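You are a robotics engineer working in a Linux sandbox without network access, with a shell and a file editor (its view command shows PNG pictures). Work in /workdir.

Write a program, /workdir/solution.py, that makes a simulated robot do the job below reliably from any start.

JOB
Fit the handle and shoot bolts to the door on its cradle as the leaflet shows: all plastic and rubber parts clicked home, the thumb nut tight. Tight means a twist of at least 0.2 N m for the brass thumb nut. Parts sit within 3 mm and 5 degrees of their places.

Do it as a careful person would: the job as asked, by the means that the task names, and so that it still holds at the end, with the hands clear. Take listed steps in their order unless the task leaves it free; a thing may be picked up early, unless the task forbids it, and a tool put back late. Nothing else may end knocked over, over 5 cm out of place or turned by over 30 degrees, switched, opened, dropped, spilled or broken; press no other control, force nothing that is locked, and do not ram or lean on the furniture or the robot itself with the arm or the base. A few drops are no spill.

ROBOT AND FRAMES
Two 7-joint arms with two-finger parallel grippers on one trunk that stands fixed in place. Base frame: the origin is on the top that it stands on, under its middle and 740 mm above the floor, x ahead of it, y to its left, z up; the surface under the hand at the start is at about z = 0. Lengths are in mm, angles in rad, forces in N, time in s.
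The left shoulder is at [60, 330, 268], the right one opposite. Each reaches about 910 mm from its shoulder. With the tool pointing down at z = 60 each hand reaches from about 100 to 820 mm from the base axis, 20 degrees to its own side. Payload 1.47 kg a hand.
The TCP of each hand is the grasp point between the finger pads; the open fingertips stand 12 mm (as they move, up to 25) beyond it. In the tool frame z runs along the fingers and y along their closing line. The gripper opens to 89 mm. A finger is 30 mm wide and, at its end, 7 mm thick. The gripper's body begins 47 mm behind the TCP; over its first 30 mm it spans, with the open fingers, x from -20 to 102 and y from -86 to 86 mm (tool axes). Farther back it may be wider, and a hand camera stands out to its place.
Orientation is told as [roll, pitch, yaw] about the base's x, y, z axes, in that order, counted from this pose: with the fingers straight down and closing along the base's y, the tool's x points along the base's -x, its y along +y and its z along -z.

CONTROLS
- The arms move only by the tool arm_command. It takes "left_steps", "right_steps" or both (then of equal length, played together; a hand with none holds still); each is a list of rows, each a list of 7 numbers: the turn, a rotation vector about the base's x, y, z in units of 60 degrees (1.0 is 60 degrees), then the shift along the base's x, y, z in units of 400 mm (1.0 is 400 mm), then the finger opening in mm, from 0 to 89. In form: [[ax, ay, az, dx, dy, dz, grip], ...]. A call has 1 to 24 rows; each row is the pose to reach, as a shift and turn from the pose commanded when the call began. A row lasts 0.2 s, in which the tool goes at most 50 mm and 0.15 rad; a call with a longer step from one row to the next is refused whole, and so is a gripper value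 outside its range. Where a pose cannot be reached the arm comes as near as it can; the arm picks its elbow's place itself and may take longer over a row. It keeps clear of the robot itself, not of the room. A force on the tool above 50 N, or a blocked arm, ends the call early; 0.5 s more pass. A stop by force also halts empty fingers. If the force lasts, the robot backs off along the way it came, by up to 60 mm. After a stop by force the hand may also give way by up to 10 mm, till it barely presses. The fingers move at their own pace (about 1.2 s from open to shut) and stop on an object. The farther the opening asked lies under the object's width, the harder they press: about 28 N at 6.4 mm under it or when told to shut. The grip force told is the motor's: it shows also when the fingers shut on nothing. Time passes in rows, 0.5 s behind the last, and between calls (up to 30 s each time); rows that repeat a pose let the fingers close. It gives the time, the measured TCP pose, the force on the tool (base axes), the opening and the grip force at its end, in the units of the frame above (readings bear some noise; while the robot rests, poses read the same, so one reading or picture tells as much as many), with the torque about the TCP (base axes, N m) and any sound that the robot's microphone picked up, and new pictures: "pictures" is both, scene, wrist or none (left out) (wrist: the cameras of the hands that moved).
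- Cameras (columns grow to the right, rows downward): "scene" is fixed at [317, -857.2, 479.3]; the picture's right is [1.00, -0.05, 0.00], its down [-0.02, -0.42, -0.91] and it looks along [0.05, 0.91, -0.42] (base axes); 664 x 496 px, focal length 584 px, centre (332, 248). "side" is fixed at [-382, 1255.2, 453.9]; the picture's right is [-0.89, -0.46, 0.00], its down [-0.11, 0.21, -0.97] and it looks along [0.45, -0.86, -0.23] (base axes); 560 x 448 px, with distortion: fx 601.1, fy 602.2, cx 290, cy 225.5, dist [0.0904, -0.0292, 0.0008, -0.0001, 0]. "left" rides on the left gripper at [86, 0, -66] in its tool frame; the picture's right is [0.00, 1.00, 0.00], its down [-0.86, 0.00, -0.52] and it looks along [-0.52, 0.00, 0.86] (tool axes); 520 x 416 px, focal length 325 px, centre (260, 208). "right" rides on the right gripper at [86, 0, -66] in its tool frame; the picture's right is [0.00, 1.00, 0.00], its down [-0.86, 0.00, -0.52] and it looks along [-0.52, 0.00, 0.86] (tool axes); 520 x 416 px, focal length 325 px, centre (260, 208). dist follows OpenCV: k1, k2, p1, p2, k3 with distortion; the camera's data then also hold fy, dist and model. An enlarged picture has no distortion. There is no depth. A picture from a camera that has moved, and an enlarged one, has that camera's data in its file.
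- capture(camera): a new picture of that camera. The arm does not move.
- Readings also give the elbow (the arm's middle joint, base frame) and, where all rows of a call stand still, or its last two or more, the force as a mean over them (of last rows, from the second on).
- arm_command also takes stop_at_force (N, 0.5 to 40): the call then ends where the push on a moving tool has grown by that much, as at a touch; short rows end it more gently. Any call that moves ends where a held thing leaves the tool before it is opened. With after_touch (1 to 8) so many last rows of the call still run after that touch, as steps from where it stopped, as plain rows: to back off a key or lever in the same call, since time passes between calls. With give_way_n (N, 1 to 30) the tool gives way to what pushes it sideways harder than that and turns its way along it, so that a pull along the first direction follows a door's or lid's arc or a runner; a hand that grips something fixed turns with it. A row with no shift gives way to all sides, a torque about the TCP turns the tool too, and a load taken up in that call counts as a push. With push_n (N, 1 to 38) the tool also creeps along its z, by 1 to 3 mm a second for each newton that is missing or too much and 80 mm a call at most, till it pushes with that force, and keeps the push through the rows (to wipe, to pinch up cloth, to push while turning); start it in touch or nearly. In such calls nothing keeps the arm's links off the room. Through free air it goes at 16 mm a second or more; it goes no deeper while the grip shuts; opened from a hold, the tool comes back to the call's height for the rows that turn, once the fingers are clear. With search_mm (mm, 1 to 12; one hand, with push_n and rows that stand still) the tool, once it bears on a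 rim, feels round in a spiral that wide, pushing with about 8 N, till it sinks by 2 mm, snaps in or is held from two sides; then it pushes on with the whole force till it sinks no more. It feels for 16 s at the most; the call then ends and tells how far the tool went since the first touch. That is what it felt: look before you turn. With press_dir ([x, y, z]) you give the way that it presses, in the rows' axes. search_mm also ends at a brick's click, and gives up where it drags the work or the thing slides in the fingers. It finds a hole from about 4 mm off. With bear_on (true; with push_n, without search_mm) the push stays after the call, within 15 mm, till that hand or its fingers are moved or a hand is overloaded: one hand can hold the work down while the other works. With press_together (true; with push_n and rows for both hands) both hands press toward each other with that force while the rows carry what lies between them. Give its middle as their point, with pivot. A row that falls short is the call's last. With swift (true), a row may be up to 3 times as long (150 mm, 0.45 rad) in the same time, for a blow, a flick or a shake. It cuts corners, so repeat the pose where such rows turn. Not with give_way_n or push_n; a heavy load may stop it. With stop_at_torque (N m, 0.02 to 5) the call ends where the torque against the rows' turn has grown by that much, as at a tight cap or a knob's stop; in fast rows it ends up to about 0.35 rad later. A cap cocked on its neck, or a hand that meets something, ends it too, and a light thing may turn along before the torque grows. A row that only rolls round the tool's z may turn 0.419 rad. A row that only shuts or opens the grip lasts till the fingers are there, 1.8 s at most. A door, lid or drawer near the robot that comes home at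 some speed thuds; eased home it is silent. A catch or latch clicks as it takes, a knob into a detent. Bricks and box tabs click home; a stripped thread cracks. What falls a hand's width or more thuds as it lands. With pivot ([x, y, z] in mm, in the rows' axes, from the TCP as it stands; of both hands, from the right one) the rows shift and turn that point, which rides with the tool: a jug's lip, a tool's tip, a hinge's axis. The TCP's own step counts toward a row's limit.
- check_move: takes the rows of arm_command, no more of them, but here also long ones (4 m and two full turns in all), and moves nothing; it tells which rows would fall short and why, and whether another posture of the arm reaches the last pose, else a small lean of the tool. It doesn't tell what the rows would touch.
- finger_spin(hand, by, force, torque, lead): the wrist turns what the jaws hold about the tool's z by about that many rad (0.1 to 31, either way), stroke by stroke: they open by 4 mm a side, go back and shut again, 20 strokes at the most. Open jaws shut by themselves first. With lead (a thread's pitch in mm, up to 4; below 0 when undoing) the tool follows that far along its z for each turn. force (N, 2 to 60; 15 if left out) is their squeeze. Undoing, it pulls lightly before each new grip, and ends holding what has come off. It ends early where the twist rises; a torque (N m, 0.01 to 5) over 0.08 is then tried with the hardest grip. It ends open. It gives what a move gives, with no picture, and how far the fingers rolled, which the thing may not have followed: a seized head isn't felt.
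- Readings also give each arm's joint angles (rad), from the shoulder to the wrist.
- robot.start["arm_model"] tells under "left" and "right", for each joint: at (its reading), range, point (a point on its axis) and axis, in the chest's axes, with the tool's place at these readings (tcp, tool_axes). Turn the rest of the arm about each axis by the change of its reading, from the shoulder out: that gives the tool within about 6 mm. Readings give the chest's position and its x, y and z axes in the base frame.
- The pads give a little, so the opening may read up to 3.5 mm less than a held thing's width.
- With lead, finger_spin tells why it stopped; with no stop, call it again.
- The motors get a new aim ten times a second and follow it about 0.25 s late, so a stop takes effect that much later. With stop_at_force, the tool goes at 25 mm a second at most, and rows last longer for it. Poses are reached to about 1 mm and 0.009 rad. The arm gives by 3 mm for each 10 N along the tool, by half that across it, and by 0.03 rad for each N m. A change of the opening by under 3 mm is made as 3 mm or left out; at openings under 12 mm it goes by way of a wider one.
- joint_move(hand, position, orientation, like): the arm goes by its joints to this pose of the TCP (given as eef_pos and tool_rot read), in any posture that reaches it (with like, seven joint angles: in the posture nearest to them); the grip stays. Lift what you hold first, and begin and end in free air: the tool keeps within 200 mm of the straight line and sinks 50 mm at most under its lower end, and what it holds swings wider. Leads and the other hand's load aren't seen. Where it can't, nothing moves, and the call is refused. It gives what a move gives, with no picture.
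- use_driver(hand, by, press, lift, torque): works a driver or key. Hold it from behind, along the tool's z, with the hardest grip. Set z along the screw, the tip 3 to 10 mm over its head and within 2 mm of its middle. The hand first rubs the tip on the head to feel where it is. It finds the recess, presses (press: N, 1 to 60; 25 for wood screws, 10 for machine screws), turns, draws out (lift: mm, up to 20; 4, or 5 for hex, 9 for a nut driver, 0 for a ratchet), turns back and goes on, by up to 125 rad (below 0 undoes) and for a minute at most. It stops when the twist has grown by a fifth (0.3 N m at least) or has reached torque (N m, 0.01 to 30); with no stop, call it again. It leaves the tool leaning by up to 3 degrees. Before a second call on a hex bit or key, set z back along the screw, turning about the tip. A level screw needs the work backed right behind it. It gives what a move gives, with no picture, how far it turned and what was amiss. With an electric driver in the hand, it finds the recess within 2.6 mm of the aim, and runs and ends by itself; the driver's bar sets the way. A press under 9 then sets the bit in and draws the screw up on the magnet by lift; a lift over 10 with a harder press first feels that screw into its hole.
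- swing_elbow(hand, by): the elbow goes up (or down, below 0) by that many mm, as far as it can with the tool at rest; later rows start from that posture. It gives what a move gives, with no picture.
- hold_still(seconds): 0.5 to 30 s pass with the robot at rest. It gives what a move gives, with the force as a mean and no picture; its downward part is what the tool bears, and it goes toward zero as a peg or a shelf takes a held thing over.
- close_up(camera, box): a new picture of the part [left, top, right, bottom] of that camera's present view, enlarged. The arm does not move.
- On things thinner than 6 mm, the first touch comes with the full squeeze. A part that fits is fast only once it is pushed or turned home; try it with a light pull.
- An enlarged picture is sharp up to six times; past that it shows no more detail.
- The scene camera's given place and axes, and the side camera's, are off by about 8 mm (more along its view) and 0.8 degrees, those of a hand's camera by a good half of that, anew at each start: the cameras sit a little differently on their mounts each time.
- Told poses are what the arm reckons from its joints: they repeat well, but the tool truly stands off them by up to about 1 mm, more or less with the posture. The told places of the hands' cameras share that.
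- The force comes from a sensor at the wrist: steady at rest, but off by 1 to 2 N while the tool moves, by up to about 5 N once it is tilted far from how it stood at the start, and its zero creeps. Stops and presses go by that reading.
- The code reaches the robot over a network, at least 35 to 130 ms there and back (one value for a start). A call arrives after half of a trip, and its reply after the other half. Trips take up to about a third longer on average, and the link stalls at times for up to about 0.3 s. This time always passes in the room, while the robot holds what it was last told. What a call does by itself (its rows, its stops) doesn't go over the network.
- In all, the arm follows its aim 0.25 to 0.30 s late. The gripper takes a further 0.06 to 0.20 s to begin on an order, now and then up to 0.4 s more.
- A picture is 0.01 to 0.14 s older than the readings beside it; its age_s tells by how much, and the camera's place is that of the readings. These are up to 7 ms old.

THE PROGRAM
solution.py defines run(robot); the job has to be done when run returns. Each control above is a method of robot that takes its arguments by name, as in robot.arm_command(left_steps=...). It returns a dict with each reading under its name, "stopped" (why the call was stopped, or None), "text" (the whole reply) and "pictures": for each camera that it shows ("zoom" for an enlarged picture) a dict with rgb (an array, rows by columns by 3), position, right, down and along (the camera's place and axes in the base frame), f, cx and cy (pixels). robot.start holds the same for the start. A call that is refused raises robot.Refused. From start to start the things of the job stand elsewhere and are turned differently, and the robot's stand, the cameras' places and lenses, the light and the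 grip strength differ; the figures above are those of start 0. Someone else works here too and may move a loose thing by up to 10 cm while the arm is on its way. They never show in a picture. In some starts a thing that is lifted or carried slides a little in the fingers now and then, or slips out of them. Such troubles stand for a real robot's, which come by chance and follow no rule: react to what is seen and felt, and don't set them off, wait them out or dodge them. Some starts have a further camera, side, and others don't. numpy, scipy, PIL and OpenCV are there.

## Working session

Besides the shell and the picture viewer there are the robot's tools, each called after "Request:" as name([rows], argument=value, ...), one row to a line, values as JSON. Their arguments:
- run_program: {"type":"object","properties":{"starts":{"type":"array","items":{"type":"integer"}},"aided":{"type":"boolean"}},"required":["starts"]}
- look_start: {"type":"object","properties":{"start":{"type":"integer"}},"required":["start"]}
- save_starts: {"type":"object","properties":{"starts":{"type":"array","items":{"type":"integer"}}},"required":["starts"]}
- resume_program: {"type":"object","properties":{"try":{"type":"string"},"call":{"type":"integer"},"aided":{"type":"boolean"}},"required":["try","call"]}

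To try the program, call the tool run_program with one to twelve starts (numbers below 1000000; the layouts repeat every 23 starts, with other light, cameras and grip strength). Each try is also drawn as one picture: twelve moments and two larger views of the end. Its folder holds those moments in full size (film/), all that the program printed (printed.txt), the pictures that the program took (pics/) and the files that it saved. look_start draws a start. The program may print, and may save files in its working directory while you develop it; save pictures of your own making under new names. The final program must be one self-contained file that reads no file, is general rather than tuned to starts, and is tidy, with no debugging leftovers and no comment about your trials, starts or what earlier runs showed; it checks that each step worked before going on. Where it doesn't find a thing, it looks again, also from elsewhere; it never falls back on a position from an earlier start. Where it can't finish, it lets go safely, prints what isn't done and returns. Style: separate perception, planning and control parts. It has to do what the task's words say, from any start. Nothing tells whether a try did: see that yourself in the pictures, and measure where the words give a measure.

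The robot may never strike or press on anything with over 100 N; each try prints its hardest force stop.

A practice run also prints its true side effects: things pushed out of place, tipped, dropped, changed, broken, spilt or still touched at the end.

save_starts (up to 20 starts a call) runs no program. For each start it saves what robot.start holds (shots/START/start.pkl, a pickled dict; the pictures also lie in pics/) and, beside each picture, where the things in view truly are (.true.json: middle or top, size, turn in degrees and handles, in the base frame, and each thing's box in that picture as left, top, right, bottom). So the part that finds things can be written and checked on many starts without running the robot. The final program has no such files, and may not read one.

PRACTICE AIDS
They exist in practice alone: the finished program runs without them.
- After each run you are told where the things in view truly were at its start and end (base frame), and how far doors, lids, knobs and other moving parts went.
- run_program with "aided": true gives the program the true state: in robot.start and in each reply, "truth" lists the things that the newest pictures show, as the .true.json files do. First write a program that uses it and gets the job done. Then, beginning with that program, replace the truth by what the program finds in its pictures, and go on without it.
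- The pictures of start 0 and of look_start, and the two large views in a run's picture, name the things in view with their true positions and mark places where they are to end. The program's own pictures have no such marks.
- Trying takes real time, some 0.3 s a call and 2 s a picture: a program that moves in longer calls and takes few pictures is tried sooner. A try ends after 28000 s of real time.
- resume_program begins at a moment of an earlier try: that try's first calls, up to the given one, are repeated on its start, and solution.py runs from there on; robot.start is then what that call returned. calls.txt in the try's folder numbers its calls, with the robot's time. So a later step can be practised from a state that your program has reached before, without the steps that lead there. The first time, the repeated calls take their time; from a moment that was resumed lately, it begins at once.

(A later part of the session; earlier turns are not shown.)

```bash
cd /workdir && cat src/70_job.py
```

```text
# ======================================================================================
# The job
# ======================================================================================

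class Stuck(Exception):
    """A step cannot be finished."""


def attempts(count, what):
    yield from range(count)
    raise Stuck(f"{what} failed again and again")


class Worker:
    """Looks around the bench and moves parts on it."""

    def __init__(self, robot):
        self.rig, self.bench = Rig(robot), Bench()
        self.hands = self.rig.hands
        self.failed = []  # hands and tool poses that led to trouble
        self.board_moved = False
        self.load = None  # the hand, the part, its pose in the tool frame and its width

    def planner(self, *without):
        return Planner(self.bench, self.hands, without, self.failed)

    def others(self, part, *more):
        return self.bench.solids([part, *more]).near(part.middle, part.kind.radius + 150)

    # ---------------------------------------------------------------- getting about

    def go(self, hand, target, alone=True):
        """Takes a hand to a pose in free air, with the other one out of its way."""
        if alone:
            self.park(self.hands[1 - hand.side])
        if self.load and self.load[0] is hand:
            _, part, held, _ = self.load
            way = self.planner(part).way(hand, target, apply(held, part.shape.points[::4]))
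        else:
            way = self.planner().way(hand, target)
        if way is None:
            raise Trouble(f"there is no free way for the {hand.name} hand")
        hand.follow(*way)

    def park(self, hand):
        if not hand.parked:
            self.go(hand, self.planner().parking(hand), alone=False)
            hand.parked = True

    def face(self, point, reach, pitch, part=None, hands=None, **wishes):
        """Brings a camera to where it sees a point from so far off, and gives its hand."""
        for _ in range(3):
            choice = self.planner(part).viewpoint(hands or self.hands, np.array(point, float), reach, pitch, **wishes)
            if choice is None:
                break
            try:
                self.go(*choice)
                return choice[0]
            except Trouble:
                self.failed.append(choice)
        raise Trouble(f"no camera can be brought to see {np.round(point)}")

    # ---------------------------------------------------------------- looking

    def sweep(self, points, height, heading=0.0):
        """Views straight down on some points, as far as they can be reached."""
        views = []
        for point in points:
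            try:
                hand = self.face(point, height, 0.55, heading=heading)
                views.append(hand.overview())
            except Trouble as trouble:
                print(trouble)
        return views

    def calibrate(self, hand, door):
        """Finds how the hand's camera sits, from views of the door from several sides. Gives the door's pose."""
        for _ in range(3):
            middle, sightings, views = door[:3, 3] * (1, 1, 0), [], []
            towards = (hand.kinematics.shoulder - middle) * (1, 1, 0)
            point = middle + unit(towards) * np.clip(np.linalg.norm(towards) - 550, 0, 110)
            while len(sightings) < 4 and len(views) < 6:
                views.append(self.face(point, 330, 0.25, hands=[hand], unlike=views).look(point, 600))
                found = find_door(views[-1], middle, 130, 130)
                if found.score > 0.38 and found.seen > 150:
                    sightings.append((views[-1], found.pose))
            if len(sightings) >= 3:
                hand.correction, door, spread = mount_correction(sightings)
                if spread < 1.6:
                    return door
        raise Trouble(f"the {hand.name} camera could not be calibrated")

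    def explore(self):
        for _ in attempts(3, "looking at the bench"):
            self.bench.clear()
            try:
                return self.map_bench()
            except Trouble as trouble:
                print(trouble)

    def map_bench(self):
        """Finds the door, calibrates the cameras on it, and maps the bench around it."""
        bench = self.bench
        for hand in self.hands:
            self.park(hand)
        views = []
        for y, heading in ((-150, 0), (200, 0), (-500, 0), (0, PI), (-350, PI), (450, 0), (-750, 0)):
            views += self.sweep([(350, y, 0)], 520, heading)
            found = find_door(views[-1], (440, y, 0), 200, 400) if views else Fit(None, 0, 0)
            if found.score > 0.38 and found.seen > 200:
                break
        else:
            raise Trouble("the door was not found")
        door = found.pose
        for hand in self.hands[::-1]:
            hand.jaws(0)
            door = self.calibrate(hand, door)
            own = [y for y in door[1, 3] + np.array([50, -210, -470, 310]) if (y > 40) == (hand.side == 0)]
            views += self.sweep([(330, y, 0) for y in own if abs(y - views[0].eye[1]) > 60], 520)
        for view in views:
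            view.pose = view.told @ min(self.hands, key=lambda hand: hand.name != view.camera).correction
        bench.door = bench.add(DOOR, door)
        for attempt in range(3):
            found = find_flat(CRADLE, views, (280, door[1, 3], 0), 110, 150, (-0.05, 0, 0.05), bench.door.solids)
            if found.score > 0.3:
                break
            views += self.sweep([(250, door[1, 3] + 200 * attempt - 100, 0)], 420, PI)
        else:
            raise Trouble("the cradle was not found")
        bench.cradle = bench.add(CRADLE, found.pose)
        bench.find_fixtures(views)
        bench.scan(views, KINDS)

    def see_board(self):
        """Looks again where the kit board lies, if it may have been dragged."""
        board, moved, self.board_moved = self.bench.board, self.board_moved, False
        if moved:
            views = self.sweep([board.middle], 340)
            yaws = yaw_of(board.pose) + np.array([-0.06, 0, 0.06])
            found = find_flat(BOARD, views, board.middle, 24, 24, yaws, self.bench.solids([board]), cell=2.0)
            if found.score > 0.3:
                board.pose = found.pose

    def searches(self, kind):
        """Looks for a kind of part in ever more thorough ways, pausing after each."""
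        x, y, _ = self.bench.cradle.pose[:3, 3]
        for height, heading, xs, ys, thorough in (
                (520, PI, [350], (40, -220, -480, 300), False),
                (280, 0, [x], (-110, 110), True),
                (360, PI / 2, [170, 480], (-450, -230, -10, 210, 400), True),
                (360, -PI / 2, [120, 340, 560], (-520, -310, -100, 110, 320), True)):
            for point in itertools.product(xs, np.add(ys, y), [0]):
                self.bench.scan(self.sweep([point], height, heading), [kind], thorough)
                yield

    def inspect(self, part):
        """Looks at a part from close by and notes its pose; tells whether it is there."""
        kind, middle, others = part.kind, part.middle, self.others(part)
        reach, width, radius = 190 + kind.radius, 2 * kind.radius + 60, min(kind.radius, 25)
        headings = [wrap(yaw_of(part.pose) + PI / 2, PI) + a for a in (0, PI)] if kind is BOLT else [None, None]
        hand = self.face(middle, reach, 0.25, part, radius=radius, heading=headings[0])
        views = [hand.look(middle, width)]
        found = pose_from_one(kind, part.pose, views[0], others)
        doubtful = part.failures or (kind in LONG_KINDS and lies_over(self.bench.cradle, part))
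        if doubtful or found.score * outline_share(kind, found.pose, views[0], others) < 0.5:
            hints = [found.pose, part.pose] if found.score > 0.45 else [part.pose, found.pose]
            hand = self.face(middle, reach, 0.1, part, radius=radius, unlike=views, heading=headings[1])
            views.append(hand.look(middle, width))
            found = pose_from_two(kind, hints, views, others)
            share = np.mean([outline_share(kind, found.pose, view, others) for view in views])
            if found.score * max(share, 0.55) < (0.22 if kind is HANDLE else 0.3) or share < 0.22 or found.seen < 70:
                self.bench.dismiss(part)
                self.bench.scan([hand.overview()], [kind], thorough=kind in LONG_KINDS)
                return False
        part.pose, part.views, part.score = found.pose, views, 1.0
        self.bench.drop_doubles(part)
        return True

    def find(self, kind, near):
        """A loose part of a kind, seen from close by. One that is near a point comes first.

        Looks at doubtful sightings take turns with views of other places.
        """
        searches = self.searches(kind)
        for look in range(100):
            part = min(self.bench.loose([kind]), default=None,
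                       key=lambda p: (np.linalg.norm(p.middle - near) > 30, p.failures // 2, not p.views))
            if part is None or (part.score < 0.35 and look % 2):
                if next(searches, "none left") == "none left" and part is None:
                    break
            elif part.views or self.inspect(part):
                return part
        raise Stuck(f"no {kind.name} was found")

    # ---------------------------------------------------------------- handling

    def check_load(self):
        hand, part, held, width = self.load
        part.pose = hand.pose @ held
        if not hand.holds(width):
            raise Trouble(f"the fingers don't hold the {part.kind.name} as they should")

    def pick(self, part, grip):
        """Takes a part and lifts it a little. Tells False if a light pull shows that it is fast."""
        hand, kind = grip.hand, part.kind
        self.go(hand, shifted(grip.tool, HEADROOM * Z))
        hand.jaws(grip.opening)
        view, part.views = hand.look(part.middle, 2 * kind.radius + 40), []
        found = fit(kind.shape, grip.part, [view], RESTING, (4, 2, 1, 0.5), self.others(part))
        if found.seen > 25 and (found.score < 0.35 or kind.misfit(found.pose, grip.part) > 4):
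            raise Trouble(f"the {kind.name} is not where it was seen")
        held = inverse(grip.tool) @ grip.part
        tool = found.pose @ inverse(held) if found.seen > 25 else grip.tool
        closing = tool[:3, 1]
        if abs(closing[2]) > 0.15:
            hand.move(shifted(tool, 15 * unit(Z - closing[2] * closing)), stride=5, stop_at_force=5)
        dip = grip.room + 0.5 if kind in (WASHER, BOLT) and grip.room < 2 else 0  # thin parts are taken at the ground
        hand.move(shifted(tool, -dip * Z), stride=5, stop_at_force=5)
        if distance(hand.pose, shifted(tool, -dip * Z)) > 2.5:
            raise Trouble(f"the fingers met something on their way to the {kind.name}")
        hand.jaws(0)
        if not hand.holds(grip.width):
            hand.jaws(grip.opening)
            raise Trouble(f"the fingers did not shut on the {kind.name} as they should")
        offset = apply(inverse(hand.pose), tool[:3, 3]) * (1, 0, 1)
        self.load, self.rig.loss = (hand, part, shifted(held, offset), grip.width), {}
        if self.bench.door.solids.clearance(part.middle[None])[0] < 40 and part.middle[2] > CRADLE_TOP:
            for _ in range(3):
                hand.move(shifted(tool, 9 * Z), stride=2, stop_at_force=4)
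                if hand.pose[2, 3] > tool[2, 3] + 4:
                    break
            else:
                self.let_go(grip.opening)
                return False
        hand.rise(30)
        self.check_load()
        return True

    def let_go(self, opening):
        hand, part, held, _ = self.load
        part.pose, self.load = hand.pose @ held, None
        hand.jaws(opening)
        hand.rise(HEADROOM)

    def hover(self, grip, berths):
        """Carries the load over its berth and looks how it sits in the fingers.

        Where it has slid, another way to place it is planned. Gives the grip and the view.
        """
        hand, part, held, width = self.load
        planner = self.planner(part)
        for _ in range(4):
            below = planner.coarse.room_at([grip.part], part.shape.points[::4])[0, 0]
            self.go(hand, shifted(grip.tool, (max(-below, 0) + 24) * Z))
            self.check_load()
            view = hand.look((part.middle + apply(grip.part, part.kind.middle)) / 2, 2 * part.kind.radius + 70)
            found = pose_in_hand(part.kind, part.pose, hand.pose, view)
            slid = part.kind.misfit(found.pose, part.pose) > part.kind.tolerance
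            held = inverse(hand.pose) @ found.pose
            self.load = hand, part, held, width
            self.check_load()
            if not slid:
                return grip, view
            grip = (planner.placement(hand, part.kind, held, width, [grip.berth])
                    or planner.placement(hand, part.kind, held, width, berths)
                    or planner.placement_aside(hand, part, held, width))
            if grip is None:
                break
        raise Trouble(f"the {part.kind.name} has slid in the fingers")

    def seat_in_sight(self, part, seat, anchor, views):
        """A part's seat as some views show it. A shoot bolt's tip is aimed at its notch in the door's wall."""
        seen = seat_as_seen(seat, anchor, views, self.others(part, anchor) + part.solids)
        if part.kind is not BOLT:
            return seen
        door = self.bench.door
        notch = seat_as_seen(seat @ at(180), door, views, self.others(part, door) + part.solids)
        return pose(align(seen[:3, 0], (notch - seen)[:3, 3]) @ seen[:3, :3], seen[:3, 3])

    def lower(self, hand, target, grip):
        """Lowers the load till it is home or nearly. Where it catches, the hand yields, then feels for the hole."""
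        part, anchor = self.load[1], grip.berth.anchor

        def height():
            return hand.pose[2, 3] - target[2, 3]

        def sink(to):
            return hand.move(shifted(target, to * Z), stride=4.5, stop_at_force=3)

        top, bottom = height(), -min(grip.berth.release + 1, grip.room - 0.3)
        hand.move(shifted(target, (top - 11) * Z))
        stopped = sink(top - 20) or sink(bottom)
        if anchor is None or not stopped or height() < 0.6:
            return True
        self.board_moved |= anchor is self.bench.board
        steady = anchor is not self.bench.board and part.kind not in (WASHER, HANDLE)
        yielding, feeling = {"push_n": 6, "give_way_n": 1.5}, {"push_n": 8, "search_mm": 3}
        for push in [yielding] + [feeling if steady else yielding] * 2:
            hand.bear_down(4, **push)
            hand.change_push(-0.85 * max(hand.force[2], 0))
            self.check_load()
            if height() > 1.6:
                hand.move(shifted(hand.pose, (bottom - height()) * Z), stride=4.5, stop_at_force=3)
            if height() < 1.6 or distance(hand.pose, shifted(target, height() * Z)) > 6:
                break
        return height() < 1.6

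    def place(self, grip, berths=()):
< truncated lines 309-425 >
... in the frame of the door."""
        return Berth(self.bench.door.pose @ at(x, y, z, yaw), release, self.CARE, anchor, perch)

    def seat_under(self, part, berth):
        """A berth's pose as the views of a part show it, if they show the part at home or perched there."""
        kind = part.kind
        if np.linalg.norm(part.middle - apply(berth.pose, kind.middle)) > 15:
            return None
        seat = self.seat_in_sight(part, berth.pose, berth.anchor, part.views)
        sight = part.middle - part.views[0].eye  # a single view doesn't tell how far off the part is
        for height in (0, berth.perch):
            rise = np.clip(apply(seat, kind.middle)[2] + height - part.middle[2], -2.5, 2.5) * (len(part.views) == 1)
            if kind.misfit(shifted(part.pose, rise * sight / sight[2]), shifted(seat, height * Z)) < kind.tolerance:
                return seat
        return None

    def fit_part(self, kind, seats, fasten):
        """Brings a part to the first of some seats and makes it fast there; gives the seat that it has filled."""
        self.rig.clicks, tries = 0, 0
        for _ in attempts(24, f"fitting a {kind.name}"):
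            try:
                part, fast = self.find(kind, apply(seats[0].pose, kind.middle)), False
                berth = min(seats, key=lambda berth: distance(berth.pose, part.pose))
                seat = self.seat_under(part, berth)
                if seat is None or berth is not seats[0] or tries >= 2:
                    self.rig.clicks, tries = 0, 0
                    fast = not self.carry(part, seats) and seat is not None
                    if not fast:
                        continue
                tries += 1
                if fasten is None or fasten(part, berth._replace(pose=seat)) or (fast and kind is not NUT):
                    part.loose, part.pose = False, part.pose if kind is CRANK else kind.twin(seat, part.pose)
                    return berth
                part.views = []
            except Trouble as trouble:
                print(trouble)

    def fit_parts(self, kind, seats, fasten=None):
        """Fills some seats in their order. Those that are still free can hold a part while it is gripped anew."""
        while seats:
            filled = self.fit_part(kind, seats, fasten)
            seats = [berth for berth in seats if berth is not filled]

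    def bring_tips(self, part, point, gap, opening, leans):
        """Brings the fingertips over a point of a seated part. Gives the hand and the pose that touches it."""
        choice = self.planner(part).touch(point, gap, opening - gap, leans)
        if choice is None:
            raise Trouble(f"the fingers can't get at the {part.kind.name}")
        hand, tool = choice
        try:
            self.go(hand, shifted(tool, HEADROOM * Z))
        except Trouble:
            self.failed.append(choice)
            raise
        hand.jaws(opening)
        return choice

    def press(self, part, berth):
        """Presses a part home with the fingertips; tells whether it clicked."""
        point = apply(berth.pose, part.shape.solids.corners[:, 2].max() * Z)
        gap = 15.0 if part.kind is BUSH else 0.0
        hand, tool = self.bring_tips(part, point, gap, gap, np.radians((0,) if gap else (0, 8, -8, 16, -16)))
        hand.move(shifted(tool, (berth.perch + 3.5) * Z), stride=5, stop_at_force=5)
        if distance(hand.pose, tool) < berth.perch + 6:
            for push in (13, 25, 37):
                hand.bear_down(6, push_n=push, give_way_n=2)
                if self.rig.clicks > 0:
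                    break
            else:
                hand.change_push(43 - max(hand.force[2], 35))
            hand.change_push(-max(hand.force[2], 0))
        hand.rise(HEADROOM)
        if self.rig.clicks < 1:
            self.failed.append((hand, tool))
        return self.rig.clicks > 0

    def tighten(self, nut, berth):
        """Runs the nut down the stud; tells whether it then resists a twist of over 0.2 N m."""
        lowest = berth.pose[2, 3] + 4
        hand, tool = self.bring_tips(nut, np.r_[nut.pose[:2, 3], max(nut.pose[2, 3] + 4, lowest)], 24.8, 38.0, [0.0])
        hand.reach(tool, stride=5, stop_at_force=5)
        twist = 0.0
        for _ in range(7):
            reply = self.rig.call("finger_spin", hand=hand.name, by=31, force=20, torque=0.27, lead=1)
            hand.opening = hand.gap
            hand.move(shifted(hand.pose, max(lowest + fingertip(24.8) - hand.pose[2, 3], 0) * Z))
            if reply["stopped"] and "twist" in reply["stopped"]:
                twist = self.try_twist(hand)
                if twist > 0.215:
                    break
        hand.rise(60)
        view = hand.look(apply(berth.pose, NUT.middle), 70)
        seat = seat_as_seen(berth.pose, self.bench.fitted(CRANK)[0], [view], self.others(nut, *self.bench.fitted(CRANK)))
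        found = fit(NUT.shape, seat, [view], (0.01, 0.01, 0.01, 0.3, 0.3, 4), (4, 2, 1, 0.5), self.others(nut))
        nut.pose = found.pose
        print(f"the thumb nut resists {twist:.2f} N m, {found.pose[2, 3] - seat[2, 3]:.1f} mm above its seat")
        return twist > 0.215 and found.pose[2, 3] - seat[2, 3] < 3.5

    def try_twist(self, hand):
        """Turns the nut on with the hardest grip, and gives the largest twist that it resisted."""
        opening, twists = hand.opening, []
        hand.jaws(0)
        rest = hand.twist
        for _ in range(4):
            self.rig.play({hand: [hand.pose @ at(yaw=0.012 * k) for k in (1, 2, 2)]})
            twists.append(abs(hand.twist - rest))
            if twists[-1] > 0.25:
                break
        hand.jaws(opening)
        return max(twists)

    # ---------------------------------------------------------------- the door

    def clear_cradle(self):
        """Moves aside the loose parts that lie on the cradle or in the door."""
        bench = self.bench
        bench.scan(self.sweep([bench.cradle.pose[:3, 3]], 400), SMALL_KINDS)
        for _ in attempts(20, "clearing the cradle"):
            parts = [part for part in bench.loose() if lies_over(bench.cradle, part) or lies_over(bench.door, part)]
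            if not parts:
                return
            try:
                if parts[0].views or self.inspect(parts[0]):
                    self.carry(parts[0])
            except Trouble as trouble:
                print(trouble)

    def nest_handle(self):
        """Puts the handle into its nest, or sees to it that it still lies there."""
        self.clear_cradle()
        for handle in self.bench.fitted(HANDLE):
            handle.loose, handle.views = True, []
        # Aimed at the tab by the spindle: one that met the lever's end would tilt the handle in the fingers.
        seat = self.bench.cradle.pose @ at(SPINDLE_X, 1.0, CRADLE_FLOOR, -PI / 2)
        self.fit_parts(HANDLE, [Berth(seat, 2.5, self.CARE, self.bench.cradle)])

    def see_door(self):
        """The door's pose, from above its last known place."""
        bench, door = self.bench, self.bench.door
        others = bench.solids([door])
        for heading in (0, PI, PI / 2):
            views = self.sweep([door.pose[:3, 3]], 420, heading)
            poses = [door.pose, pose(door.pose[:3, :3], door.pose[:3, 3] * (1, 1, 0))]
            poses += [bench.cradle.pose @ at(z=CRADLE_TOP + height) for height in (0, 8)]
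            poses += [find_door(view, door.pose[:3, 3], 130, 130).pose for view in views]
            found = best_fit(DOOR, poses, views, (0.05, 0.05, 0.05, 6, 6, 3), (6, 3, 1.5, 0.8), others)
            if found.score > 0.36 and found.seen > 200:
                return found.pose
        raise Stuck("the door is lost from sight")

    def set_jaws(self, opening):
        for hand in self.hands:
            hand.opening = opening
        self.rig.play({hand: [hand.pose] for hand in self.hands})

    def grip_door(self, grips):
        """Shuts both hands on the door's wall, and gives their poses in the door's frame."""
        door, targets = self.bench.door, {}
        for hand in self.hands:
            found = fit(DOOR, door.pose, [hand.look(apply(hand.pose, (0, 0, 70)), 300)],
                        (0.003, 0.003, 0.01, 3, 3, 0.5), (4, 2, 1, 0.5), self.bench.solids([door]))
            planned, seen = door.pose @ grips[hand], found.pose @ grips[hand]
            if found.score < 0.3 or distance(seen, planned) > 5:
                raise Trouble("the door is not where it was seen")
            targets[hand] = pose(planned[:3, :3], seen[:3, 3])
        if self.rig.move(targets, stride=5, stop_at_force=6):
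            raise Trouble("the fingers met something on their way to the door")
        self.set_jaws(0)
        return {hand: inverse(door.pose) @ hand.pose for hand in self.hands}

    def move_door(self, grips, target, **options):
        """Takes the held door to a pose, and notes how far it has come; tells why it was stopped."""
        if not all(0.7 < hand.gap < 5 for hand in self.hands):
            raise Trouble("the fingers don't hold the door as they should")
        stopped = self.rig.move({hand: target @ grip for hand, grip in grips.items()}, **options)
        lag = np.mean([(hand.pose - target @ grip)[:3, 3] for hand, grip in grips.items()], axis=0)
        self.bench.door.pose = shifted(target, lag)
        return stopped

    def lift_door(self, grips, goal):
        """Takes the held door up and over to another place, where it clears the spindle."""
        start = self.bench.door.pose
        for waypoint in (shifted(start, 12 * Z), *(shifted(T, (112 - T[2, 3]) * Z) for T in (start, goal))):
            if self.move_door(grips, waypoint, stride=25):
                raise Trouble("the door met something on its way")

    def carry_door(self, home, seat):
        """Lifts the door with both hands and lowers it over the spindle. Where it catches on that, it goes back."""
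        door = self.bench.door
        grips = self.planner(door).door_grips(home, seat)
        if grips is None:
            raise Trouble("no way was found to hold the door")
        for hand in sorted(self.hands, key=lambda hand: hand.parked):
            self.go(hand, shifted(door.pose @ grips[hand], 60 * Z), alone=False)
        self.set_jaws(18)
        try:
            grips = self.grip_door(grips)
            self.lift_door(grips, seat)
            views = [hand.look(apply(hand.pose, (0, 0, 30)), 300) for hand in self.hands]
            above = shifted(seat, 60 * Z)
            found = fit(DOOR, above, views, (0.02, 0.02, 0.02, 3, 3, 3), (6, 3, 1.5, 0.8))
            if found.score > 0.35 and door_misfit(found.pose, above) > 2.5:
                grips = {hand: inverse(found.pose) @ hand.pose for hand in self.hands}
                self.move_door(grips, above, stride=10)
            for _ in range(2):
                self.move_door(grips, shifted(seat, -Z), stride=4.5, stop_at_force=8)
            if door.pose[2, 3] > seat[2, 3] + 10:
                self.lift_door(grips, home)
                self.move_door(grips, shifted(home, 20 * Z), stride=25)
                raise Trouble("the door caught on the spindle")
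        except Trouble:
            if any(hand.gap < 5 for hand in self.hands):
                self.rig.move({hand: shifted(hand.pose, (28 - hand.pose[2, 3]) * Z) for hand in self.hands},
                              stride=5, stop_at_force=6)
            raise
        finally:
            self.set_jaws(18)
            self.rig.move({hand: shifted(hand.pose, 70 * Z) for hand in self.hands}, stride=30)

    def lay_door(self):
        door, seat = self.bench.door, self.bench.cradle.pose @ at(z=CRADLE_TOP)
        home = door.pose
        self.clear_cradle()
        for attempt in attempts(7, "laying the door on the cradle"):
            door.pose = self.see_door()
            if door_misfit(door.pose, seat) < 3.5:
                door.pose = seat
                return
            if door.pose[2, 3] < 10:
                home = door.pose
                if attempt:
                    self.nest_handle()
            try:
                self.carry_door(home, seat)
            except Trouble as trouble:
                print(trouble)

    # ---------------------------------------------------------------- the steps

    def steps(self):
        """The leaflet's steps in their order, each with what does it."""
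        bench = self.bench

        def last(kind):
            return bench.fitted(kind)[-1]

        def hub(kind):
            return apply(inverse(bench.door.pose), last(kind).pose[:3, 3])[:2]

        def pin(side):
            crank = CRANK.twin(last(CRANK).pose, bench.door.pose)
            return apply(inverse(bench.door.pose) @ crank, (20 * side, 0, 0))[:2]

        def bolts():
            for side in (-1, 1):
                x, y = pin(side)
                yaw = np.arctan2(-180 * side - y, SPINDLE_X + 20 * side - x)
                self.fit_parts(BOLT, [self.seat(x, y, BOSS_TOP, 4, last(CRANK), yaw=yaw)])

        def lay(kind, z, release, anchor):
            self.fit_parts(kind, [self.seat(*hub(anchor), z, release, last(anchor))])

        def click(kind, places, z, anchor):
            self.fit_parts(kind, [self.seat(*place, z, 2.5, anchor, perch=1.7) for place in places], self.press)

        def nut():
            self.fit_parts(NUT, [self.seat(*hub(CRANK), 33, 6.5, last(CRANK), perch=6)], self.tighten)

        return [("look at the bench", self.explore),
                ("put the handle into its nest", self.nest_handle),
                ("lay the door on the cradle", self.lay_door),
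                ("click the bush home", lambda: click(BUSH, [hub(HANDLE)], 6, last(HANDLE))),
                ("put the crank on the spindle", lambda: lay(CRANK, 14, 0.5, HANDLE)),
                ("put the shoot bolts on their pins", bolts),
                ("click the clips home", lambda: click(CLIP, [pin(-1), pin(1)], 22, last(CRANK))),
                ("click the bolt guides home", lambda: click(GUIDE, GUIDE_BOSSES, BOSS_TOP, bench.door)),
                ("put the washer on", lambda: lay(WASHER, 30, 3, CRANK)),
                ("tighten the thumb nut", nut),
                ("click the buffers home", lambda: click(BUFFER, BUFFER_BOSSES, 12, bench.door))]

    def work(self):
        """Does the steps; gives those that are not done."""
        steps = self.steps()
        try:
            while steps:
                steps[0][1]()
                print("done:", steps.pop(0)[0])
        except (Stuck, Trouble) as trouble:
            print(trouble)
        for hand in self.hands:
            try:
                if self.load and self.load[0] is hand:
                    self.recover(hand)
                self.park(hand)
            except Trouble as trouble:
                print(trouble)
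        return [name for name, _ in steps]


def run(robot):
    undone = Fitter(robot).work()
    print("NOT DONE: " + "; ".join(undone) if undone else "All steps are done.")
```

```bash
cd /workdir && sed -n 300,430p src/70_job.py
```

```text
            hand.change_push(-0.85 * max(hand.force[2], 0))
            self.check_load()
            if height() > 1.6:
                hand.move(shifted(hand.pose, (bottom - height()) * Z), stride=4.5, stop_at_force=3)
            if height() < 1.6 or distance(hand.pose, shifted(target, height() * Z)) > 6:
                break
        return height() < 1.6

    def place(self, grip, berths=()):
        """Puts the load down at a berth, lets go and looks whether it is there."""
        hand, part = self.load[:2]
        for nearer in (0.0, 1.4, -1.4):
            grip, view = self.hover(grip, berths)
            berth, seat = grip.berth, grip.part
            if berth.anchor:
                seat = self.seat_in_sight(part, seat, berth.anchor, [view])
            held = self.load[2]
            if not part.kind.folds:
                seat = pose(align((grip.tool @ held)[:3, 2], seat[:3, 2]) @ (grip.tool @ held)[:3, :3], seat[:3, 3])
            target = shifted(seat @ inverse(held), nearer * unit(np.cross(grip.tool[:3, 1], Z)))
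            if self.lower(hand, target, grip):
                break
            hand.rise(25)
        else:
            raise Trouble(f"the {part.kind.name} did not go into its place")
        self.let_go(grip.opening)
        lying = shifted(seat, (berth.perch - berth.release) * Z)
        view = hand.look(apply(lying, part.kind.middle), 2 * part.kind.radius + 50)
        found = fit(part.shape, lying, [view], (0.02, 0.02, 0.1, 2, 2, 0.5), (2.5, 1.2, 0.6), self.others(part))
        part.pose, part.failures = lying, 0
        if found.score > 0.42 and part.kind.misfit(found.pose, lying) < 5:
            part.pose, part.views = found.pose, [view] * (found.score > 0.5 and part.kind in SMALL_KINDS)

    def carry(self, part, seats=()):
        """Takes a part one stage towards the first of some seats, or aside. Tells False if it proves to be fast."""
        self.see_board()
        planner = self.planner(part)
        _, first, second = planner.journey(part, seats)
        if first is None or part.failures % 4 == 3:
            part.failures += 1
            self.make_room(part, seats)
            return True
        grip = first
        try:
            if not self.pick(part, first):
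                return False
            grip = second
            self.place(second, [*seats, *planner.stands(part.kind)])
        except Trouble:
            self.failed.append((grip.hand, grip.tool))
            part.failures += 1
            self.recover(grip.hand)
            raise
        return True

    def recover(self, hand):
        """Frees a hand after trouble, setting down what it holds on a free spot."""
        hand.rise(30)
        if not self.load:
            return
        _, part, held, _ = self.load
        for _ in range(3):
            part.pose = hand.pose @ held
            grip = hand.gap > 1.5 and self.planner(part).placement_aside(hand, part, held, hand.gap + 2)
            try:
                if grip:
                    self.go(hand, shifted(grip.tool, 40 * Z))
                break
            except Trouble:
                self.failed.append((hand, grip.tool))
        if hand.gap > 1.5:
            hand.move(shifted(hand.pose, -hand.pose[2, 3] * Z), stride=5, stop_at_force=3)
            self.let_go(min(hand.gap + 12, 89))
        else:
            part.pose, self.load = self.rig.loss.get(hand, hand.pose) @ held, None
            part.pose = shifted(part.pose, (self.others(part).level_under(part.middle) + 8 - part.middle[2]) * Z)

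    def shove(self, part):
        """Pushes a part to where it lies more freely; tells whether there was a way to."""
        choice = self.planner(part).shove(part)
        if choice is None:
            return False
        hand, tool, shift = choice
        try:
            self.go(hand, shifted(tool, HEADROOM * Z))
            hand.jaws(0)
            hand.reach(tool, stride=5, stop_at_force=5)
            hand.move(shifted(tool, shift + 3 * unit(shift)), stride=5, stop_at_force=6)
            part.pose = shifted(part.pose, (hand.pose - tool)[:3, 3] * (1, 1, 0))
            hand.move(shifted(hand.pose, -3 * unit(shift)))
        except Trouble:
            self.failed.append((hand, tool))
            raise
        finally:
            part.views = []
            hand.rise(HEADROOM)
        return True

    def make_room(self, part, seats):
        """Helps a part that can't be taken: by moving aside a loose part near it or its goal, or by pushing it."""
        if part.failures == 1:
            part.views = []
            return
        places = np.array([part.middle] + [apply(seat.pose, part.kind.middle) for seat in seats[:1]])
        spans = {other: np.linalg.norm(places - other.middle, axis=1).min() - other.kind.radius
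                 for other in self.bench.loose() if other is not part and other.failures < 2}
        other = min(spans, key=spans.get, default=None)
        near = other is not None and spans[other] < 70
        if near and (other.views or self.inspect(other)):
            if self.planner(other).journey(other)[1]:
                self.carry(other)
                other.failures += 1
                return
            other.failures += 2
        if not self.shove(part) and not (near and self.shove(other)):
            part.views = []
            raise Trouble(f"no way was found to take the {part.kind.name}")


class Fitter(Worker):
    """Does the leaflet's steps."""

    CARE = 10.0

    def seat(self, x, y, z, release, anchor, perch=0.0, yaw=0.0):
        """A berth given in the frame of the door."""
        return Berth(self.bench.door.pose @ at(x, y, z, yaw), release, self.CARE, anchor, perch)

    def seat_under(self, part, berth):
        """A berth's pose as the views of a part show it, if they show the part at home or perched there."""
        kind = part.kind
```

```bash
cd /workdir && cat src/60_control.py && cat dev/build.py dev/record.py dev/lib.py | head -220; cat dev/sum.sh
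```

```text
# ======================================================================================
# Control
# ======================================================================================

class Trouble(Exception):
    """A step did not go as planned."""


class Rig:
    """The robot, with its newest readings."""

    def __init__(self, robot):
        self.robot, self.readings = robot, robot.start
        self.hands = [Hand(self, side, name) for side, name in enumerate(("left", "right"))]
        self.clicks = 0  # those that were heard, less those that were heard coming undone
        self.loss = {}  # where the hands stood when a held thing fell

    def call(self, control, **arguments):
        try:
            self.readings = getattr(self.robot, control)(**arguments)
        except self.robot.Refused as refusal:
            raise Trouble(f"{control} was refused: {refusal}") from None
        heard = str(self.readings.get("heard"))
        self.clicks += heard.count("snap") + heard.count("click") - heard.count("pop")
        if "left the tool" in str(self.readings["stopped"]):
            self.loss = {hand: hand.pose for hand in self.hands}
        return self.readings

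    def play(self, paths, **options):
        """Runs rows that take each hand through its poses; tells why they were stopped."""
        steps = {hand.name + "_steps": hand.rows(path) for hand, path in paths.items()}
        reply = self.call("arm_command", **steps, **options)
        return reply["stopped"] or next((why for what, why in reply.items() if "out of reach" in what), None)

    def move(self, targets, stride=45.0, rest=0, **options):
        """Takes hands straight to their targets, by so many mm a row, and rests for some rows."""
        steps = {hand: difference(target, hand.pose) for hand, target in targets.items()}
        count = int(np.ceil(max(max(np.linalg.norm(s[:3]) / 0.14, np.linalg.norm(s[3:]) / stride, 1)
                                for s in steps.values())))
        calls = int(np.ceil(count / (24 - rest)))
        count = int(np.ceil(count / calls))
        shares = np.minimum(np.arange(1, count + rest + 1) / count, 1) / calls
        for _ in range(calls):
            paths = {hand: [moved(hand.pose, step * share) for share in shares] for hand, step in steps.items()}
            stopped = self.play(paths, **options)
            if stopped:
                return stopped
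        return None


class Hand:
    """One arm with its gripper and its camera."""

    def __init__(self, rig, side, name):
        self.rig, self.side, self.name = rig, side, name
        start = rig.readings
        chest = pose(np.array(start["chest axes"]).T, start["chest position"])
        self.kinematics = Kinematics(start["arm_model"][name], chest)
        self.opening = min(self.gap, 89.0)
        self.lens = View(start["pictures"][name], name)
        self.mount = inverse(self.pose) @ self.lens.told
        self.correction = np.eye(4)
        self.parked = False

    def _reading(self, key):
        return self.rig.readings[f"{self.name}_{key}"]

    @property
    def pose(self):
        return pose(Rotation.from_euler("xyz", self._reading("tool_rot")).as_matrix() @ TOOL_DOWN,
                    self._reading("eef_pos"))

    @property
    def joints(self):
        return np.array(self._reading("joint angles"))

    @property
    def gap(self):
        return self._reading("finger_gap")

    @property
    def force(self):
        return np.array(self._reading("force"))

    @property
    def twist(self):
        return float(self.pose[:3, 2] @ self._reading("wrist_torque"))

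    def holds(self, width):
        return max(width - 6, 1.5) < self.gap < width + 2.5

    def rows(self, path):
        scale = np.repeat([PI / 3, 400.0], 3)
        return [[*map(float, difference(T, self.pose) / scale), float(self.opening)] for T in path]

    def move(self, target, **options):
        return self.rig.move({self: target}, **options)

    def reach(self, target, **options):
        """A straight move that has to arrive, or else is taken back."""
        start = self.pose
        if distance(start, target) > 1.5:
            stopped = self.move(target, **options)
            if distance(self.pose, target) > (3 if stopped else 8):
                self.move(start, stride=30)
                raise Trouble(f"the {self.name} hand did not get there: {stopped}")

    def rise(self, height):
        """Goes straight up, and on where only a change of its load has stopped it."""
        top = shifted(self.pose, height * Z)
        if "left the tool" in (self.move(top, stride=30) or ""):
            self.move(top, stride=30)

    def jaws(self, opening):
        if abs(opening - self.opening) > 2:
            self.opening = opening
            self.rig.play({self: [self.pose]})

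    def bear_down(self, rows, **options):
        """Pushes straight down for some rows."""
        return self.rig.play({self: [self.pose] * rows}, press_dir=[0, 0, -1], **options)

    def change_push(self, newtons):
        """Presses down so much harder, or less, making up for how the arm yields: upward and outward."""
        outward = unit((self.pose[:3, 3] - self.kinematics.shoulder) * (1, 1, 0))
        self.move(shifted(self.pose, -newtons * (0.25 * outward + 0.5 * Z)), stride=7 if newtons < 0 else 2)

    def _swing(self, target, joints):
        orientation = Rotation.from_matrix(target[:3, :3] @ TOOL_DOWN).as_euler("xyz")
        stopped = self.rig.call("joint_move", hand=self.name, position=target[:3, 3].tolist(),
                                orientation=orientation.tolist(), like=joints.tolist())["stopped"]
        if stopped:
            raise Trouble(f"the {self.name} arm was stopped: {stopped}")

    def lead(self, tools):
        """Takes the tool through a line of poses that lie close together."""
        path = [self.pose]
        for T in tools:
            step = difference(T, path[-1])
            count = int(max(np.linalg.norm(step[:3]) / 0.12, np.linalg.norm(step[3:]) / 40)) + 1
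            path += [moved(path[-1], step * (k + 1) / count) for k in range(count)]
        for k in range(1, len(path), 18):
            rows = path[k:k + 18]
            stopped = self.rig.play({self: rows})
            if distance(self.pose, rows[-1]) > 5:
                reached = int(np.argmin([distance(self.pose, T) for T in path]))
                for T in path[max(reached - 4, 0):max(reached, 1)][::-1]:
                    self.move(T)
                raise Trouble(f"the {self.name} arm was stopped: {stopped}")

    def follow(self, outward, joints, inward):
        """Takes a planned way. Where the arm won't go by its joints, the tool is led along the same path."""
        self.parked = False
        for T in outward:
            self.reach(T)
        tools = [*self.kinematics.chain(joints)[0][:-1], inward[0]]
        span = np.abs(joints[-1] - joints[0])
        ends = np.linspace(0, len(joints) - 1, int(max(span[0] / 1.1, span[4] / 1.6)) + 2).round().astype(int)
        for first, last in zip(ends, ends[1:]):
            try:
                self._swing(tools[last], joints[last])
            except Trouble:
                if distance(self.pose, tools[first]) > 20:
                    raise
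                self.lead(tools[first + 1:last + 1])
        for T in inward:
            self.reach(T)

    def _close_up(self, corner, size):
        box = [*map(float, corner), *map(float, np.minimum(corner + size, self.lens.size))]
        return self.rig.robot.close_up(camera=self.name, box=box)["pictures"]["zoom"]

    def _view(self, picture):
        return View(picture, self.name, self.correction, finger_solids(self.gap).placed(self.pose))

    def look(self, point, width):
        """An enlarged view that shows so many mm around a point."""
        self.lens.pose = self.pose @ self.mount @ self.correction
        size = self.lens.size * np.clip(width / self.lens.pixel_size(point) / self.lens.size[1], 1 / 6, 1)
        corner = np.clip(self.lens.project(point) - size / 2, 0, self.lens.size - size)
        return self._view(self._close_up(corner, size))

    def overview(self):
        """The camera's whole view, put together from four enlarged tiles of matched brightness."""
        size = self.lens.size / 2
        pictures = [self._close_up(size * corner, size) for corner in ((0, 0), (1, 0), (0, 1), (1, 1))]
        a, b, c, d = (picture["rgb"].astype(np.float32) + 1 for picture in pictures)
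        b *= np.median(a[:, -1] / b[:, 0], axis=0)
        c *= np.median(a[-1] / c[0], axis=0)
        d *= np.median(b[-1] / d[0], axis=0)
        return self._view(dict(pictures[0], rgb=np.vstack([np.hstack([a, b]), np.hstack([c, d])])))


"""build.py [--final] [extra files...]: concatenates src/*.py (+ dev extras) into solution.py"""
import glob,sys
args=[a for a in sys.argv[1:] if not a.startswith('--')]
text=''.join(open(f).read() for f in sorted(glob.glob('/workdir/src/*.py'))).rstrip()+'\n'
if '--final' not in sys.argv:
    for a in args+['dev/record.py']: text+='\n\n'+open('/workdir/'+a).read()
compile(text,'solution.py','exec')
open('/workdir/solution.py','w').write(text); print(len(text.splitlines()),'lines')
import pickle as _pk, time as _tm, traceback as _tb
def _j(v): return ','.join(map(str,v))
class _Rec:
    def __init__(s,r):
        s.r=r; s.Refused=r.Refused; s.start=dict(r.start); s.n=0; s.f=open('log.pkl','wb'); s.t0=_tm.time(); s.now=s.start.get('time',0)
        s.put(('start',None,s.start))
    def put(s,e):
        n,kw,r=e
        if isinstance(r,dict):
            r=dict(r); r['pictures']={k:dict(p,rgb=cv2.imencode('.png',p['rgb'],[cv2.IMWRITE_PNG_COMPRESSION,1])[1]) for k,p in (r.get('pictures') or {}).items()}
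        _pk.dump((n,kw,r),s.f); s.f.flush()
    def __getattr__(s,name):
        def call(**kw):
            s.n+=1
            try: r=getattr(s.r,name)(**kw)
            except s.r.Refused as ex:
                s.put((name,kw,str(ex))); print('#%d'%s.n,name,'REFUSED',ex); raise
            s.put((name,kw,dict(r))); s.now=r.get('time',s.now)
            if VERBOSE and name not in('close_up','capture','check_move'):
                hs=[h for h in('left','right') if kw.get('hand')==h or h+'_steps' in kw]
                extra={k:v for k,v in r.items() if not k.startswith(('left_','right_','chest')) and 'allow a turn' not in k and not k.startswith('stopped') and k not in('text','pictures','time','stopped','truth')}
                print('#%d t%.1f'%(s.n,r['time']),name[:5],{k:v for k,v in kw.items() if not k.endswith('_steps') and k not in('like','position','orientation','hand')} or '',*['%s %s %s F%s g%.1f/%.0f'%(h[0],_j(r[h+'_eef_pos']),_j(r[h+'_tool_rot']),_j(r[h+'_force']),r[h+'_finger_gap'],r[h+'_gripper_force']) for h in hs],(r['stopped'] or '').replace('stopped in row','STOP').replace('the force on the tool changed by as much as was asked','F').split('; the commanded')[0][:150],extra or '')
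            return r
        return call
VERBOSE=globals().get('VERBOSE',True)
_run=run
def run(robot):
    global REC
    np.set_printoptions(precision=2,suppress=True,linewidth=200)
    REC=r=_Rec(robot)
    import contextlib
    with open('out.txt','w',buffering=1) as f, contextlib.redirect_stdout(f):
        try: _run(r); err=''
        except Exception: err=_tb.format_exc(); print(err)
    print(err[-900:])
    print('END calls',r.n,'sim',r.now,'real %.0f'%(_tm.time()-r.t0),'cpu %.0f'%_tm.process_time())
import glob,pickle,sys,json
for _f in sorted(glob.glob('/workdir/src/*.py')): exec(compile(open(_f).read(),_f,'exec'))
sys.path.insert(0,'/workdir/dev')
from sheet import load,sheet
np.set_printoptions(precision=2,suppress=True,linewidth=170)
def draw(view,items,scale=1,others=None):
    im=cv2.resize(np.clip(view.rgb,0,255).astype(np.uint8),None,fx=scale,fy=scale,interpolation=cv2.INTER_CUBIC).copy()
    for shape,T in items:
        P,t=edges_in_sight(shape,T,view,others)
        for u in view.project(P): cv2.circle(im,tuple(int(v) for v in ((u+.5)*scale-.5)*16),10,(0,255,0),-1,cv2.LINE_AA,4)
    return im
def tri(obs):
    A=np.zeros((3,3));b=np.zeros(3)
    for v,u in obs:
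        d=v.rays(np.array(u,float))[0];M=np.eye(3)-np.outer(d,d);A+=M;b+=M@v.eye
    return np.linalg.solve(A,b)
def measure(build,dims,free,T,groups,slack,reaches=(2,1,.6,.4,.3),corr=None,others=None,perview=0,verbose=True):
    """fit dims+pose (+ per-hand camera corrections)"""
    dims=dict(dims); T0=T; hands=list(corr) if corr else []
    nv=len(groups); n=6+len(free)+6*len(hands)+(3*nv if perview else 0); off=np.zeros((nv,3))
    for reach in np.repeat(reaches,3):
        S=build(**dims); S2=[build(**{**dims,k:dims[k]+1e-4}) for k in free]
        J=[];r=[];w=[];fl=[]
        for iv,v in enumerate(groups):
            if corr and v.hand in corr: v.pose=v.told@corr[v.hand]
            Tv=shifted(T,off[iv])
            eye=apply(inverse(Tv),v.eye); P,t=S.edges(eye)
            Pw=apply(Tv,P); tw=t@T[:3,:3].T
            ok=~S.solids.hide(P,eye,-.12)&v.covers(Pw)&~v.blockers.hide(Pw,v.eye,1)&(np.abs((tw*unit(Pw-v.eye)).sum(1))<.96)
            if others is not None: ok&=~others.hide(Pw,v.eye,-.2)
            if not ok.any(): continue
            a,o,c=find_edges(v,Pw[ok],tw[ok],reach)
            j=np.zeros((ok.sum(),n)); j[:,:6]=np.c_[np.cross(Pw[ok]-T[:3,3],a),a]
            for k,s2 in enumerate(S2):
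                P2=s2.edges(eye)[0]
                if len(P2)==len(P): j[:,6+k]=(((P2-P)[ok]@T[:3,:3].T)*a).sum(1)/1e-4
            if corr and v.hand in corr:
                k=6+len(free)+6*hands.index(v.hand); R=v.pose[:3,:3]
                j[:,k:k+6]=-np.c_[np.cross(Pw[ok]-v.eye,a)@R,a@R]
            if perview: k=n-3*nv+3*iv; j[:,k:k+3]=a
            J.append(j);r.append(o);w.append(c);fl.append(np.full(len(o),max(.08,.5*v.pixel_size(T[:3,3]))))
        J=np.vstack(J);r=np.concatenate(r);c=np.concatenate(w);fl=np.concatenate(fl)
        pr=np.r_[1/np.square(slack),np.full(len(free),.3),np.tile([1e2]*3+[.01]*3,len(hands)),np.full(3*nv if perview else 0,1/(perview or 1)**2)]
        dr=np.zeros(n); dr[:6]=difference(T,T0)
        if perview: dr[n-3*nv:]=off.ravel()
        st=np.zeros(n)
        for sh in (1,.6,.4,.3):
            sc=np.maximum(sh*reach,fl); W=c/(1+((r-J@st)/sc)**2)**2/(2*sc)**2
            st=np.linalg.solve(J.T@(W[:,None]*J)+np.diag(pr),J.T@(W*r)-pr*dr)
        T=moved(T,st[:6])
        for k,f in enumerate(free): dims[f]+=st[6+k]
        for i,h in enumerate(hands):
            k=6+len(free)+6*i; corr[h]=corr[h]@pose(turn(st[k:k+3]),st[k+3:k+6])
        if perview: off+=st[n-3*nv:].reshape(-1,3)
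    res=r-J@st
    if verbose:
        print('pose',T[:3,3],np.degrees(turn_vector(T[:3,:3])),'score %.2f'%np.mean(c*np.exp(-(res/.35)**2)),'medres %.3f'%np.median(np.abs(res[c>.5])))
        print({k:round(float(dims[k]),2) for k in free})
        for h in hands: print(h,np.degrees(turn_vector(corr[h][:3,:3])),corr[h][:3,3])
        if perview: print('off',off.round(2).tolist())
    return T,dims,off
def views(db,prefix,corr=None):
    out=[]
    for k,p in db.items():
        if k.startswith(prefix) and k[len(prefix):].lstrip('_').replace('_','').lstrip('-').isdigit() or k==prefix:
            v=View(p,corr[p['hand']] if corr else None); v.hand=p['hand']; v.name=k; v.tool=pose(p['pose'][1],p['pose'][0]); v.p=p
            b=Shape(50).box(-17,17,43,75,-50,13).box(-17,17,-75,-43,-50,13); v.blockers=b.solids.placed(v.tool); out.append(v)
    return out
def readlog(run,start=None):
    d=glob.glob('/workdir/runs/%03d_start%s'%(run,'*' if start is None else start))[0]; out=[]
    with open(d+'/log.pkl','rb') as f:
        while True:
            try: n,kw,r=pickle.load(f)
            except EOFError: return out
            out.append((n,kw,r))
def unpack(r):
    return dict(r,pictures={k:dict(p,rgb=cv2.imdecode(p['rgb'],1)) for k,p in r['pictures'].items()})
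class Replay:
    class Refused(Exception): pass
    class End(BaseException): pass
    def __init__(s,log): s.log=log; s.start=unpack(log[0][2]); s.n=0
    def __getattr__(s,name):
        def call(**kw):
            s.n+=1
            if s.n>=len(s.log): raise s.End('end of log')
            n,k,r=s.log[s.n]
            if n!=name: raise s.End('call %d: %s but log has %s'%(s.n,name,n))
            if isinstance(r,str): raise s.Refused(r)
            return unpack(r)
        return call
def survey(run,start):
    log=readlog(run,start); rp=Replay(log); rig=Rig(rp); out=[]
    while rp.n+1<len(log):
        n,kw,r=log[rp.n+1]
        if n=='close_up':
            h=rig.hands[kw['camera']=='right']; v=h.overview(); v.hand=h; out.append(v)
        else:
            try: rig.call(n)
            except rp.Refused: pass
    return rig,out
#!/bin/bash
# sum.sh RUN starts: troubles only
r=$1; shift
for s in "$@"; do echo "== $s snaps $(grep -c "'snap'" /workdir/runs/$(printf %03d $r)_start$s/out.txt) searches $(grep -c search_mm /workdir/runs/$(printf %03d $r)_start$s/out.txt)"; python /workdir/dev/v.py $r $s 0 9999 0 | grep -v "< journey\|heard': 'snap'}\|done:\|< calibrate\|mount\|< try_twist\|finge\b\|search_mm\|joint_move REFUSED\|< placement\|== recover\|All steps\|left the tool *$" | cut -c1-150 | uniq -f1 -c | sed 's/^ *1 //'; done
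```

```bash
cd /workdir && cat dev/rp.py; cat dev/trace.py; ls runs/031_start9 | head -20; sed -n 500,525p runs/031_start9/calls.txt | cut -c1-200
```

```text
"""replay of a run with its own solution.py; load(run,start) -> (namespace, go)"""
import glob,io,contextlib,sys
import lib
def load(run,start):
    d=glob.glob('/workdir/runs/%03d_start%s'%(run,start))[0]
    text=open(d+'/solution.py').read(); text=text[:text.index('\nVERBOSE=True')]
    ns={'__name__':'replayed'}; exec(compile(text,'old','exec'),ns)
    rp=lib.Replay(lib.readlog(run,start)); ns['RP']=rp
    def go():
        try: ns['run'](rp)
        except rp.End as e: print('END',e)
    return ns,go
VERBOSE=True
def _fmt(v):
    if isinstance(v,Fit): return 'Fit(%s s%.2f n%d)'%(_fmt(v.pose),v.score,v.seen)
    if isinstance(v,Grip): return 'Grip(%s %s w%.0f/%.0f room%.1f hold%s -> %s)'%(v.hand.name[0],_fmt(v.tool),v.width,v.opening,v.room,apply(inverse(v.part)@v.tool,fingertip(v.width)*Z).round(1).tolist(),_fmt(v.part))
    if isinstance(v,np.ndarray) and v.shape==(4,4): return '[%.1f %.1f %.1f y%.1f t%.1f]'%(*v[:3,3],np.degrees(yaw_of(v)),np.degrees(angle(v[:3,2],Z)))
    if isinstance(v,np.ndarray): return str(v.round(1).tolist())
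    if isinstance(v,Thing): return '%s@%s'%(v.kind.name if v.kind else 'thing',_fmt(v.pose))
    if isinstance(v,(Kind,Hand)): return v.name
    if isinstance(v,float): return '%.2f'%v
    if isinstance(v,Berth): return 'B'+_fmt(v.pose)
    if isinstance(v,(tuple,list)): return '('+' '.join(_fmt(x) for x in v[:4])+')'
    if isinstance(v,(View,Solids,Shape,Planner,dict)): return '.'
    return str(v)
_depth=[0]; _pics=[0]
def _draw(view,shape,T,others,tag):
    im=np.clip(view.rgb,0,255).astype(np.uint8).copy()
    P,t=edges_in_sight(shape,T,view,others)
    for u in view.project(P): cv2.circle(im,tuple(int(v) for v in u*16),10,(0,255,0),-1,cv2.LINE_AA,4)
    _pics[0]+=1; name='f%03d_%s'%(_pics[0],tag); cv2.imwrite(name+'.jpg',im[...,::-1]); return name
def _wrapf(name,getargs):
    f=globals()[name]
    def g(*a,**k):
        _depth[0]+=1
        try: r=f(*a,**k)
        finally: _depth[0]-=1
        if _depth[0]==0 or name=='fit' and _depth[0]==100:
            shape,T,views,others=getargs(*a,**k); tag=''
            if isinstance(r,Fit):
                tag=' '.join(_draw(v,shape,r.pose,others,name) for v in views[:2])
                kinds=[q for q in KINDS if q.shape is shape]
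                if kinds: tag+=' share '+_fmt([outline_share(kinds[0],r.pose,v,others) for v in views[:2]])+' misfit %.1f'%kinds[0].misfit(r.pose,T)
            print('  >',name,_fmt(T),'=',_fmt(r),tag)
        return r
    globals()[name]=g
_wrapf('fit',lambda shape,T,views,slack,reaches=None,others=None,frame=None:(shape,T,views,others))
_wrapf('best_fit',lambda shape,poses,views,slack,reaches,others=None:(shape,poses[0] if poses else np.eye(4),views,others))
_wrapf('pose_from_one',lambda kind,hint,view,others:(kind.shape,hint,[view],others))
_wrapf('pose_from_two',lambda kind,hints,views,others:(kind.shape,hints[0],views,others))
_wrapf('pose_in_hand',lambda kind,T,tool,view:(kind.shape,T,[view],None))
_wrapf('find_door',lambda view,c,a,b:(DOOR,at(*c),[view],None))
def _wrapm(cls,name,quiet=False,after=None):
    f=getattr(cls,name)
    def g(self,*a,**k):
        t=_tm.process_time()
        if not quiet: print('==',name,*map(_fmt,a))
        _depth[0]+=quiet
        try: r=f(self,*a,**k)
        finally: _depth[0]-=quiet
        if r is not None and not quiet or name in('journey','placement','touch','shove'): print('  <',name,_fmt(r),'%.1fs'%(_tm.process_time()-t))
        if after: after(self,_tm.process_time()-t)
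        return r
    setattr(cls,name,g)
def _show(b,t): print('  scan %.1fs:'%t,'; '.join('%s%s %.2f %s t%.0f'%('' if p in b.loose() else '?',p.kind.name,p.score,p.middle.round().astype(int).tolist(),np.degrees(angle(p.pose[:3,2],Z))) for p in b.things if p.kind and p.loose))
_wrapm(Bench,'scan',True,_show)
for _n in('journey','placement','touch','shove'): _wrapm(Planner,_n,True)
for _n in('calibrate','inspect','pick','place','recover','make_room','shove','lower'): _wrapm(Worker,_n)
for _n in('fit_parts','seat_under','press','tighten','try_twist','carry_door','clear_cradle'): _wrapm(Fitter,_n)
_mc=mount_correction
def mount_correction(s):
    r=_mc(s); print('  mount',np.degrees(turn_vector(r[0][:3,:3])),r[0][:3,3],_fmt(r[1]),'spread %.2f'%r[2]); return r
_sas=seat_as_seen
def seat_as_seen(seat,*a):
    _depth[0]+=1
    try: r=_sas(seat,*a)
    finally: _depth[0]-=1
    fit(a[0].shape,shifted(a[0].pose,(r-seat)[:3,3]),a[1],(0.002,0.002,0.02,.3,.3,0.3),(1,.4),a[2]); print('  seat shift',(r-seat)[:3,3]); return r
calls.txt
f001_find_door.jpg
f002_find_door.jpg
f003_find_door.jpg
f004_find_door.jpg
f005_find_door.jpg
f006_fit.jpg
f007_fit.jpg
f008_fit.jpg
f009_fit.jpg
f010_fit.jpg
f011_fit.jpg
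f012_fit.jpg
f013_fit.jpg
f014_fit.jpg
f015_fit.jpg
f016_fit.jpg
f017_fit.jpg
f018_fit.jpg
f019_fit.jpg
500 804.5 s close_up
501 807.1 s joint_move
502 807.2 s close_up
503 809.4 s joint_move
504 810.4 s arm_command
505 810.5 s close_up
506 813.4 s arm_command
507 814.8 s arm_command
508 815.6 s arm_command
509 817.2 s joint_move
510 818.0 s arm_command
511 819.4 s joint_move
512 819.5 s close_up
513 822.8 s joint_move
514 822.9 s close_up
515 823.8 s close_up
516 823.9 s close_up
517 824.0 s close_up
518 824.1 s close_up
519 826.1 s joint_move
520 826.2 s close_up
521 837.5 s joint_move
522 837.6 s close_up
523 839.9 s joint_move
524 840.0 s close_up
525 857.9 s joint_move
```

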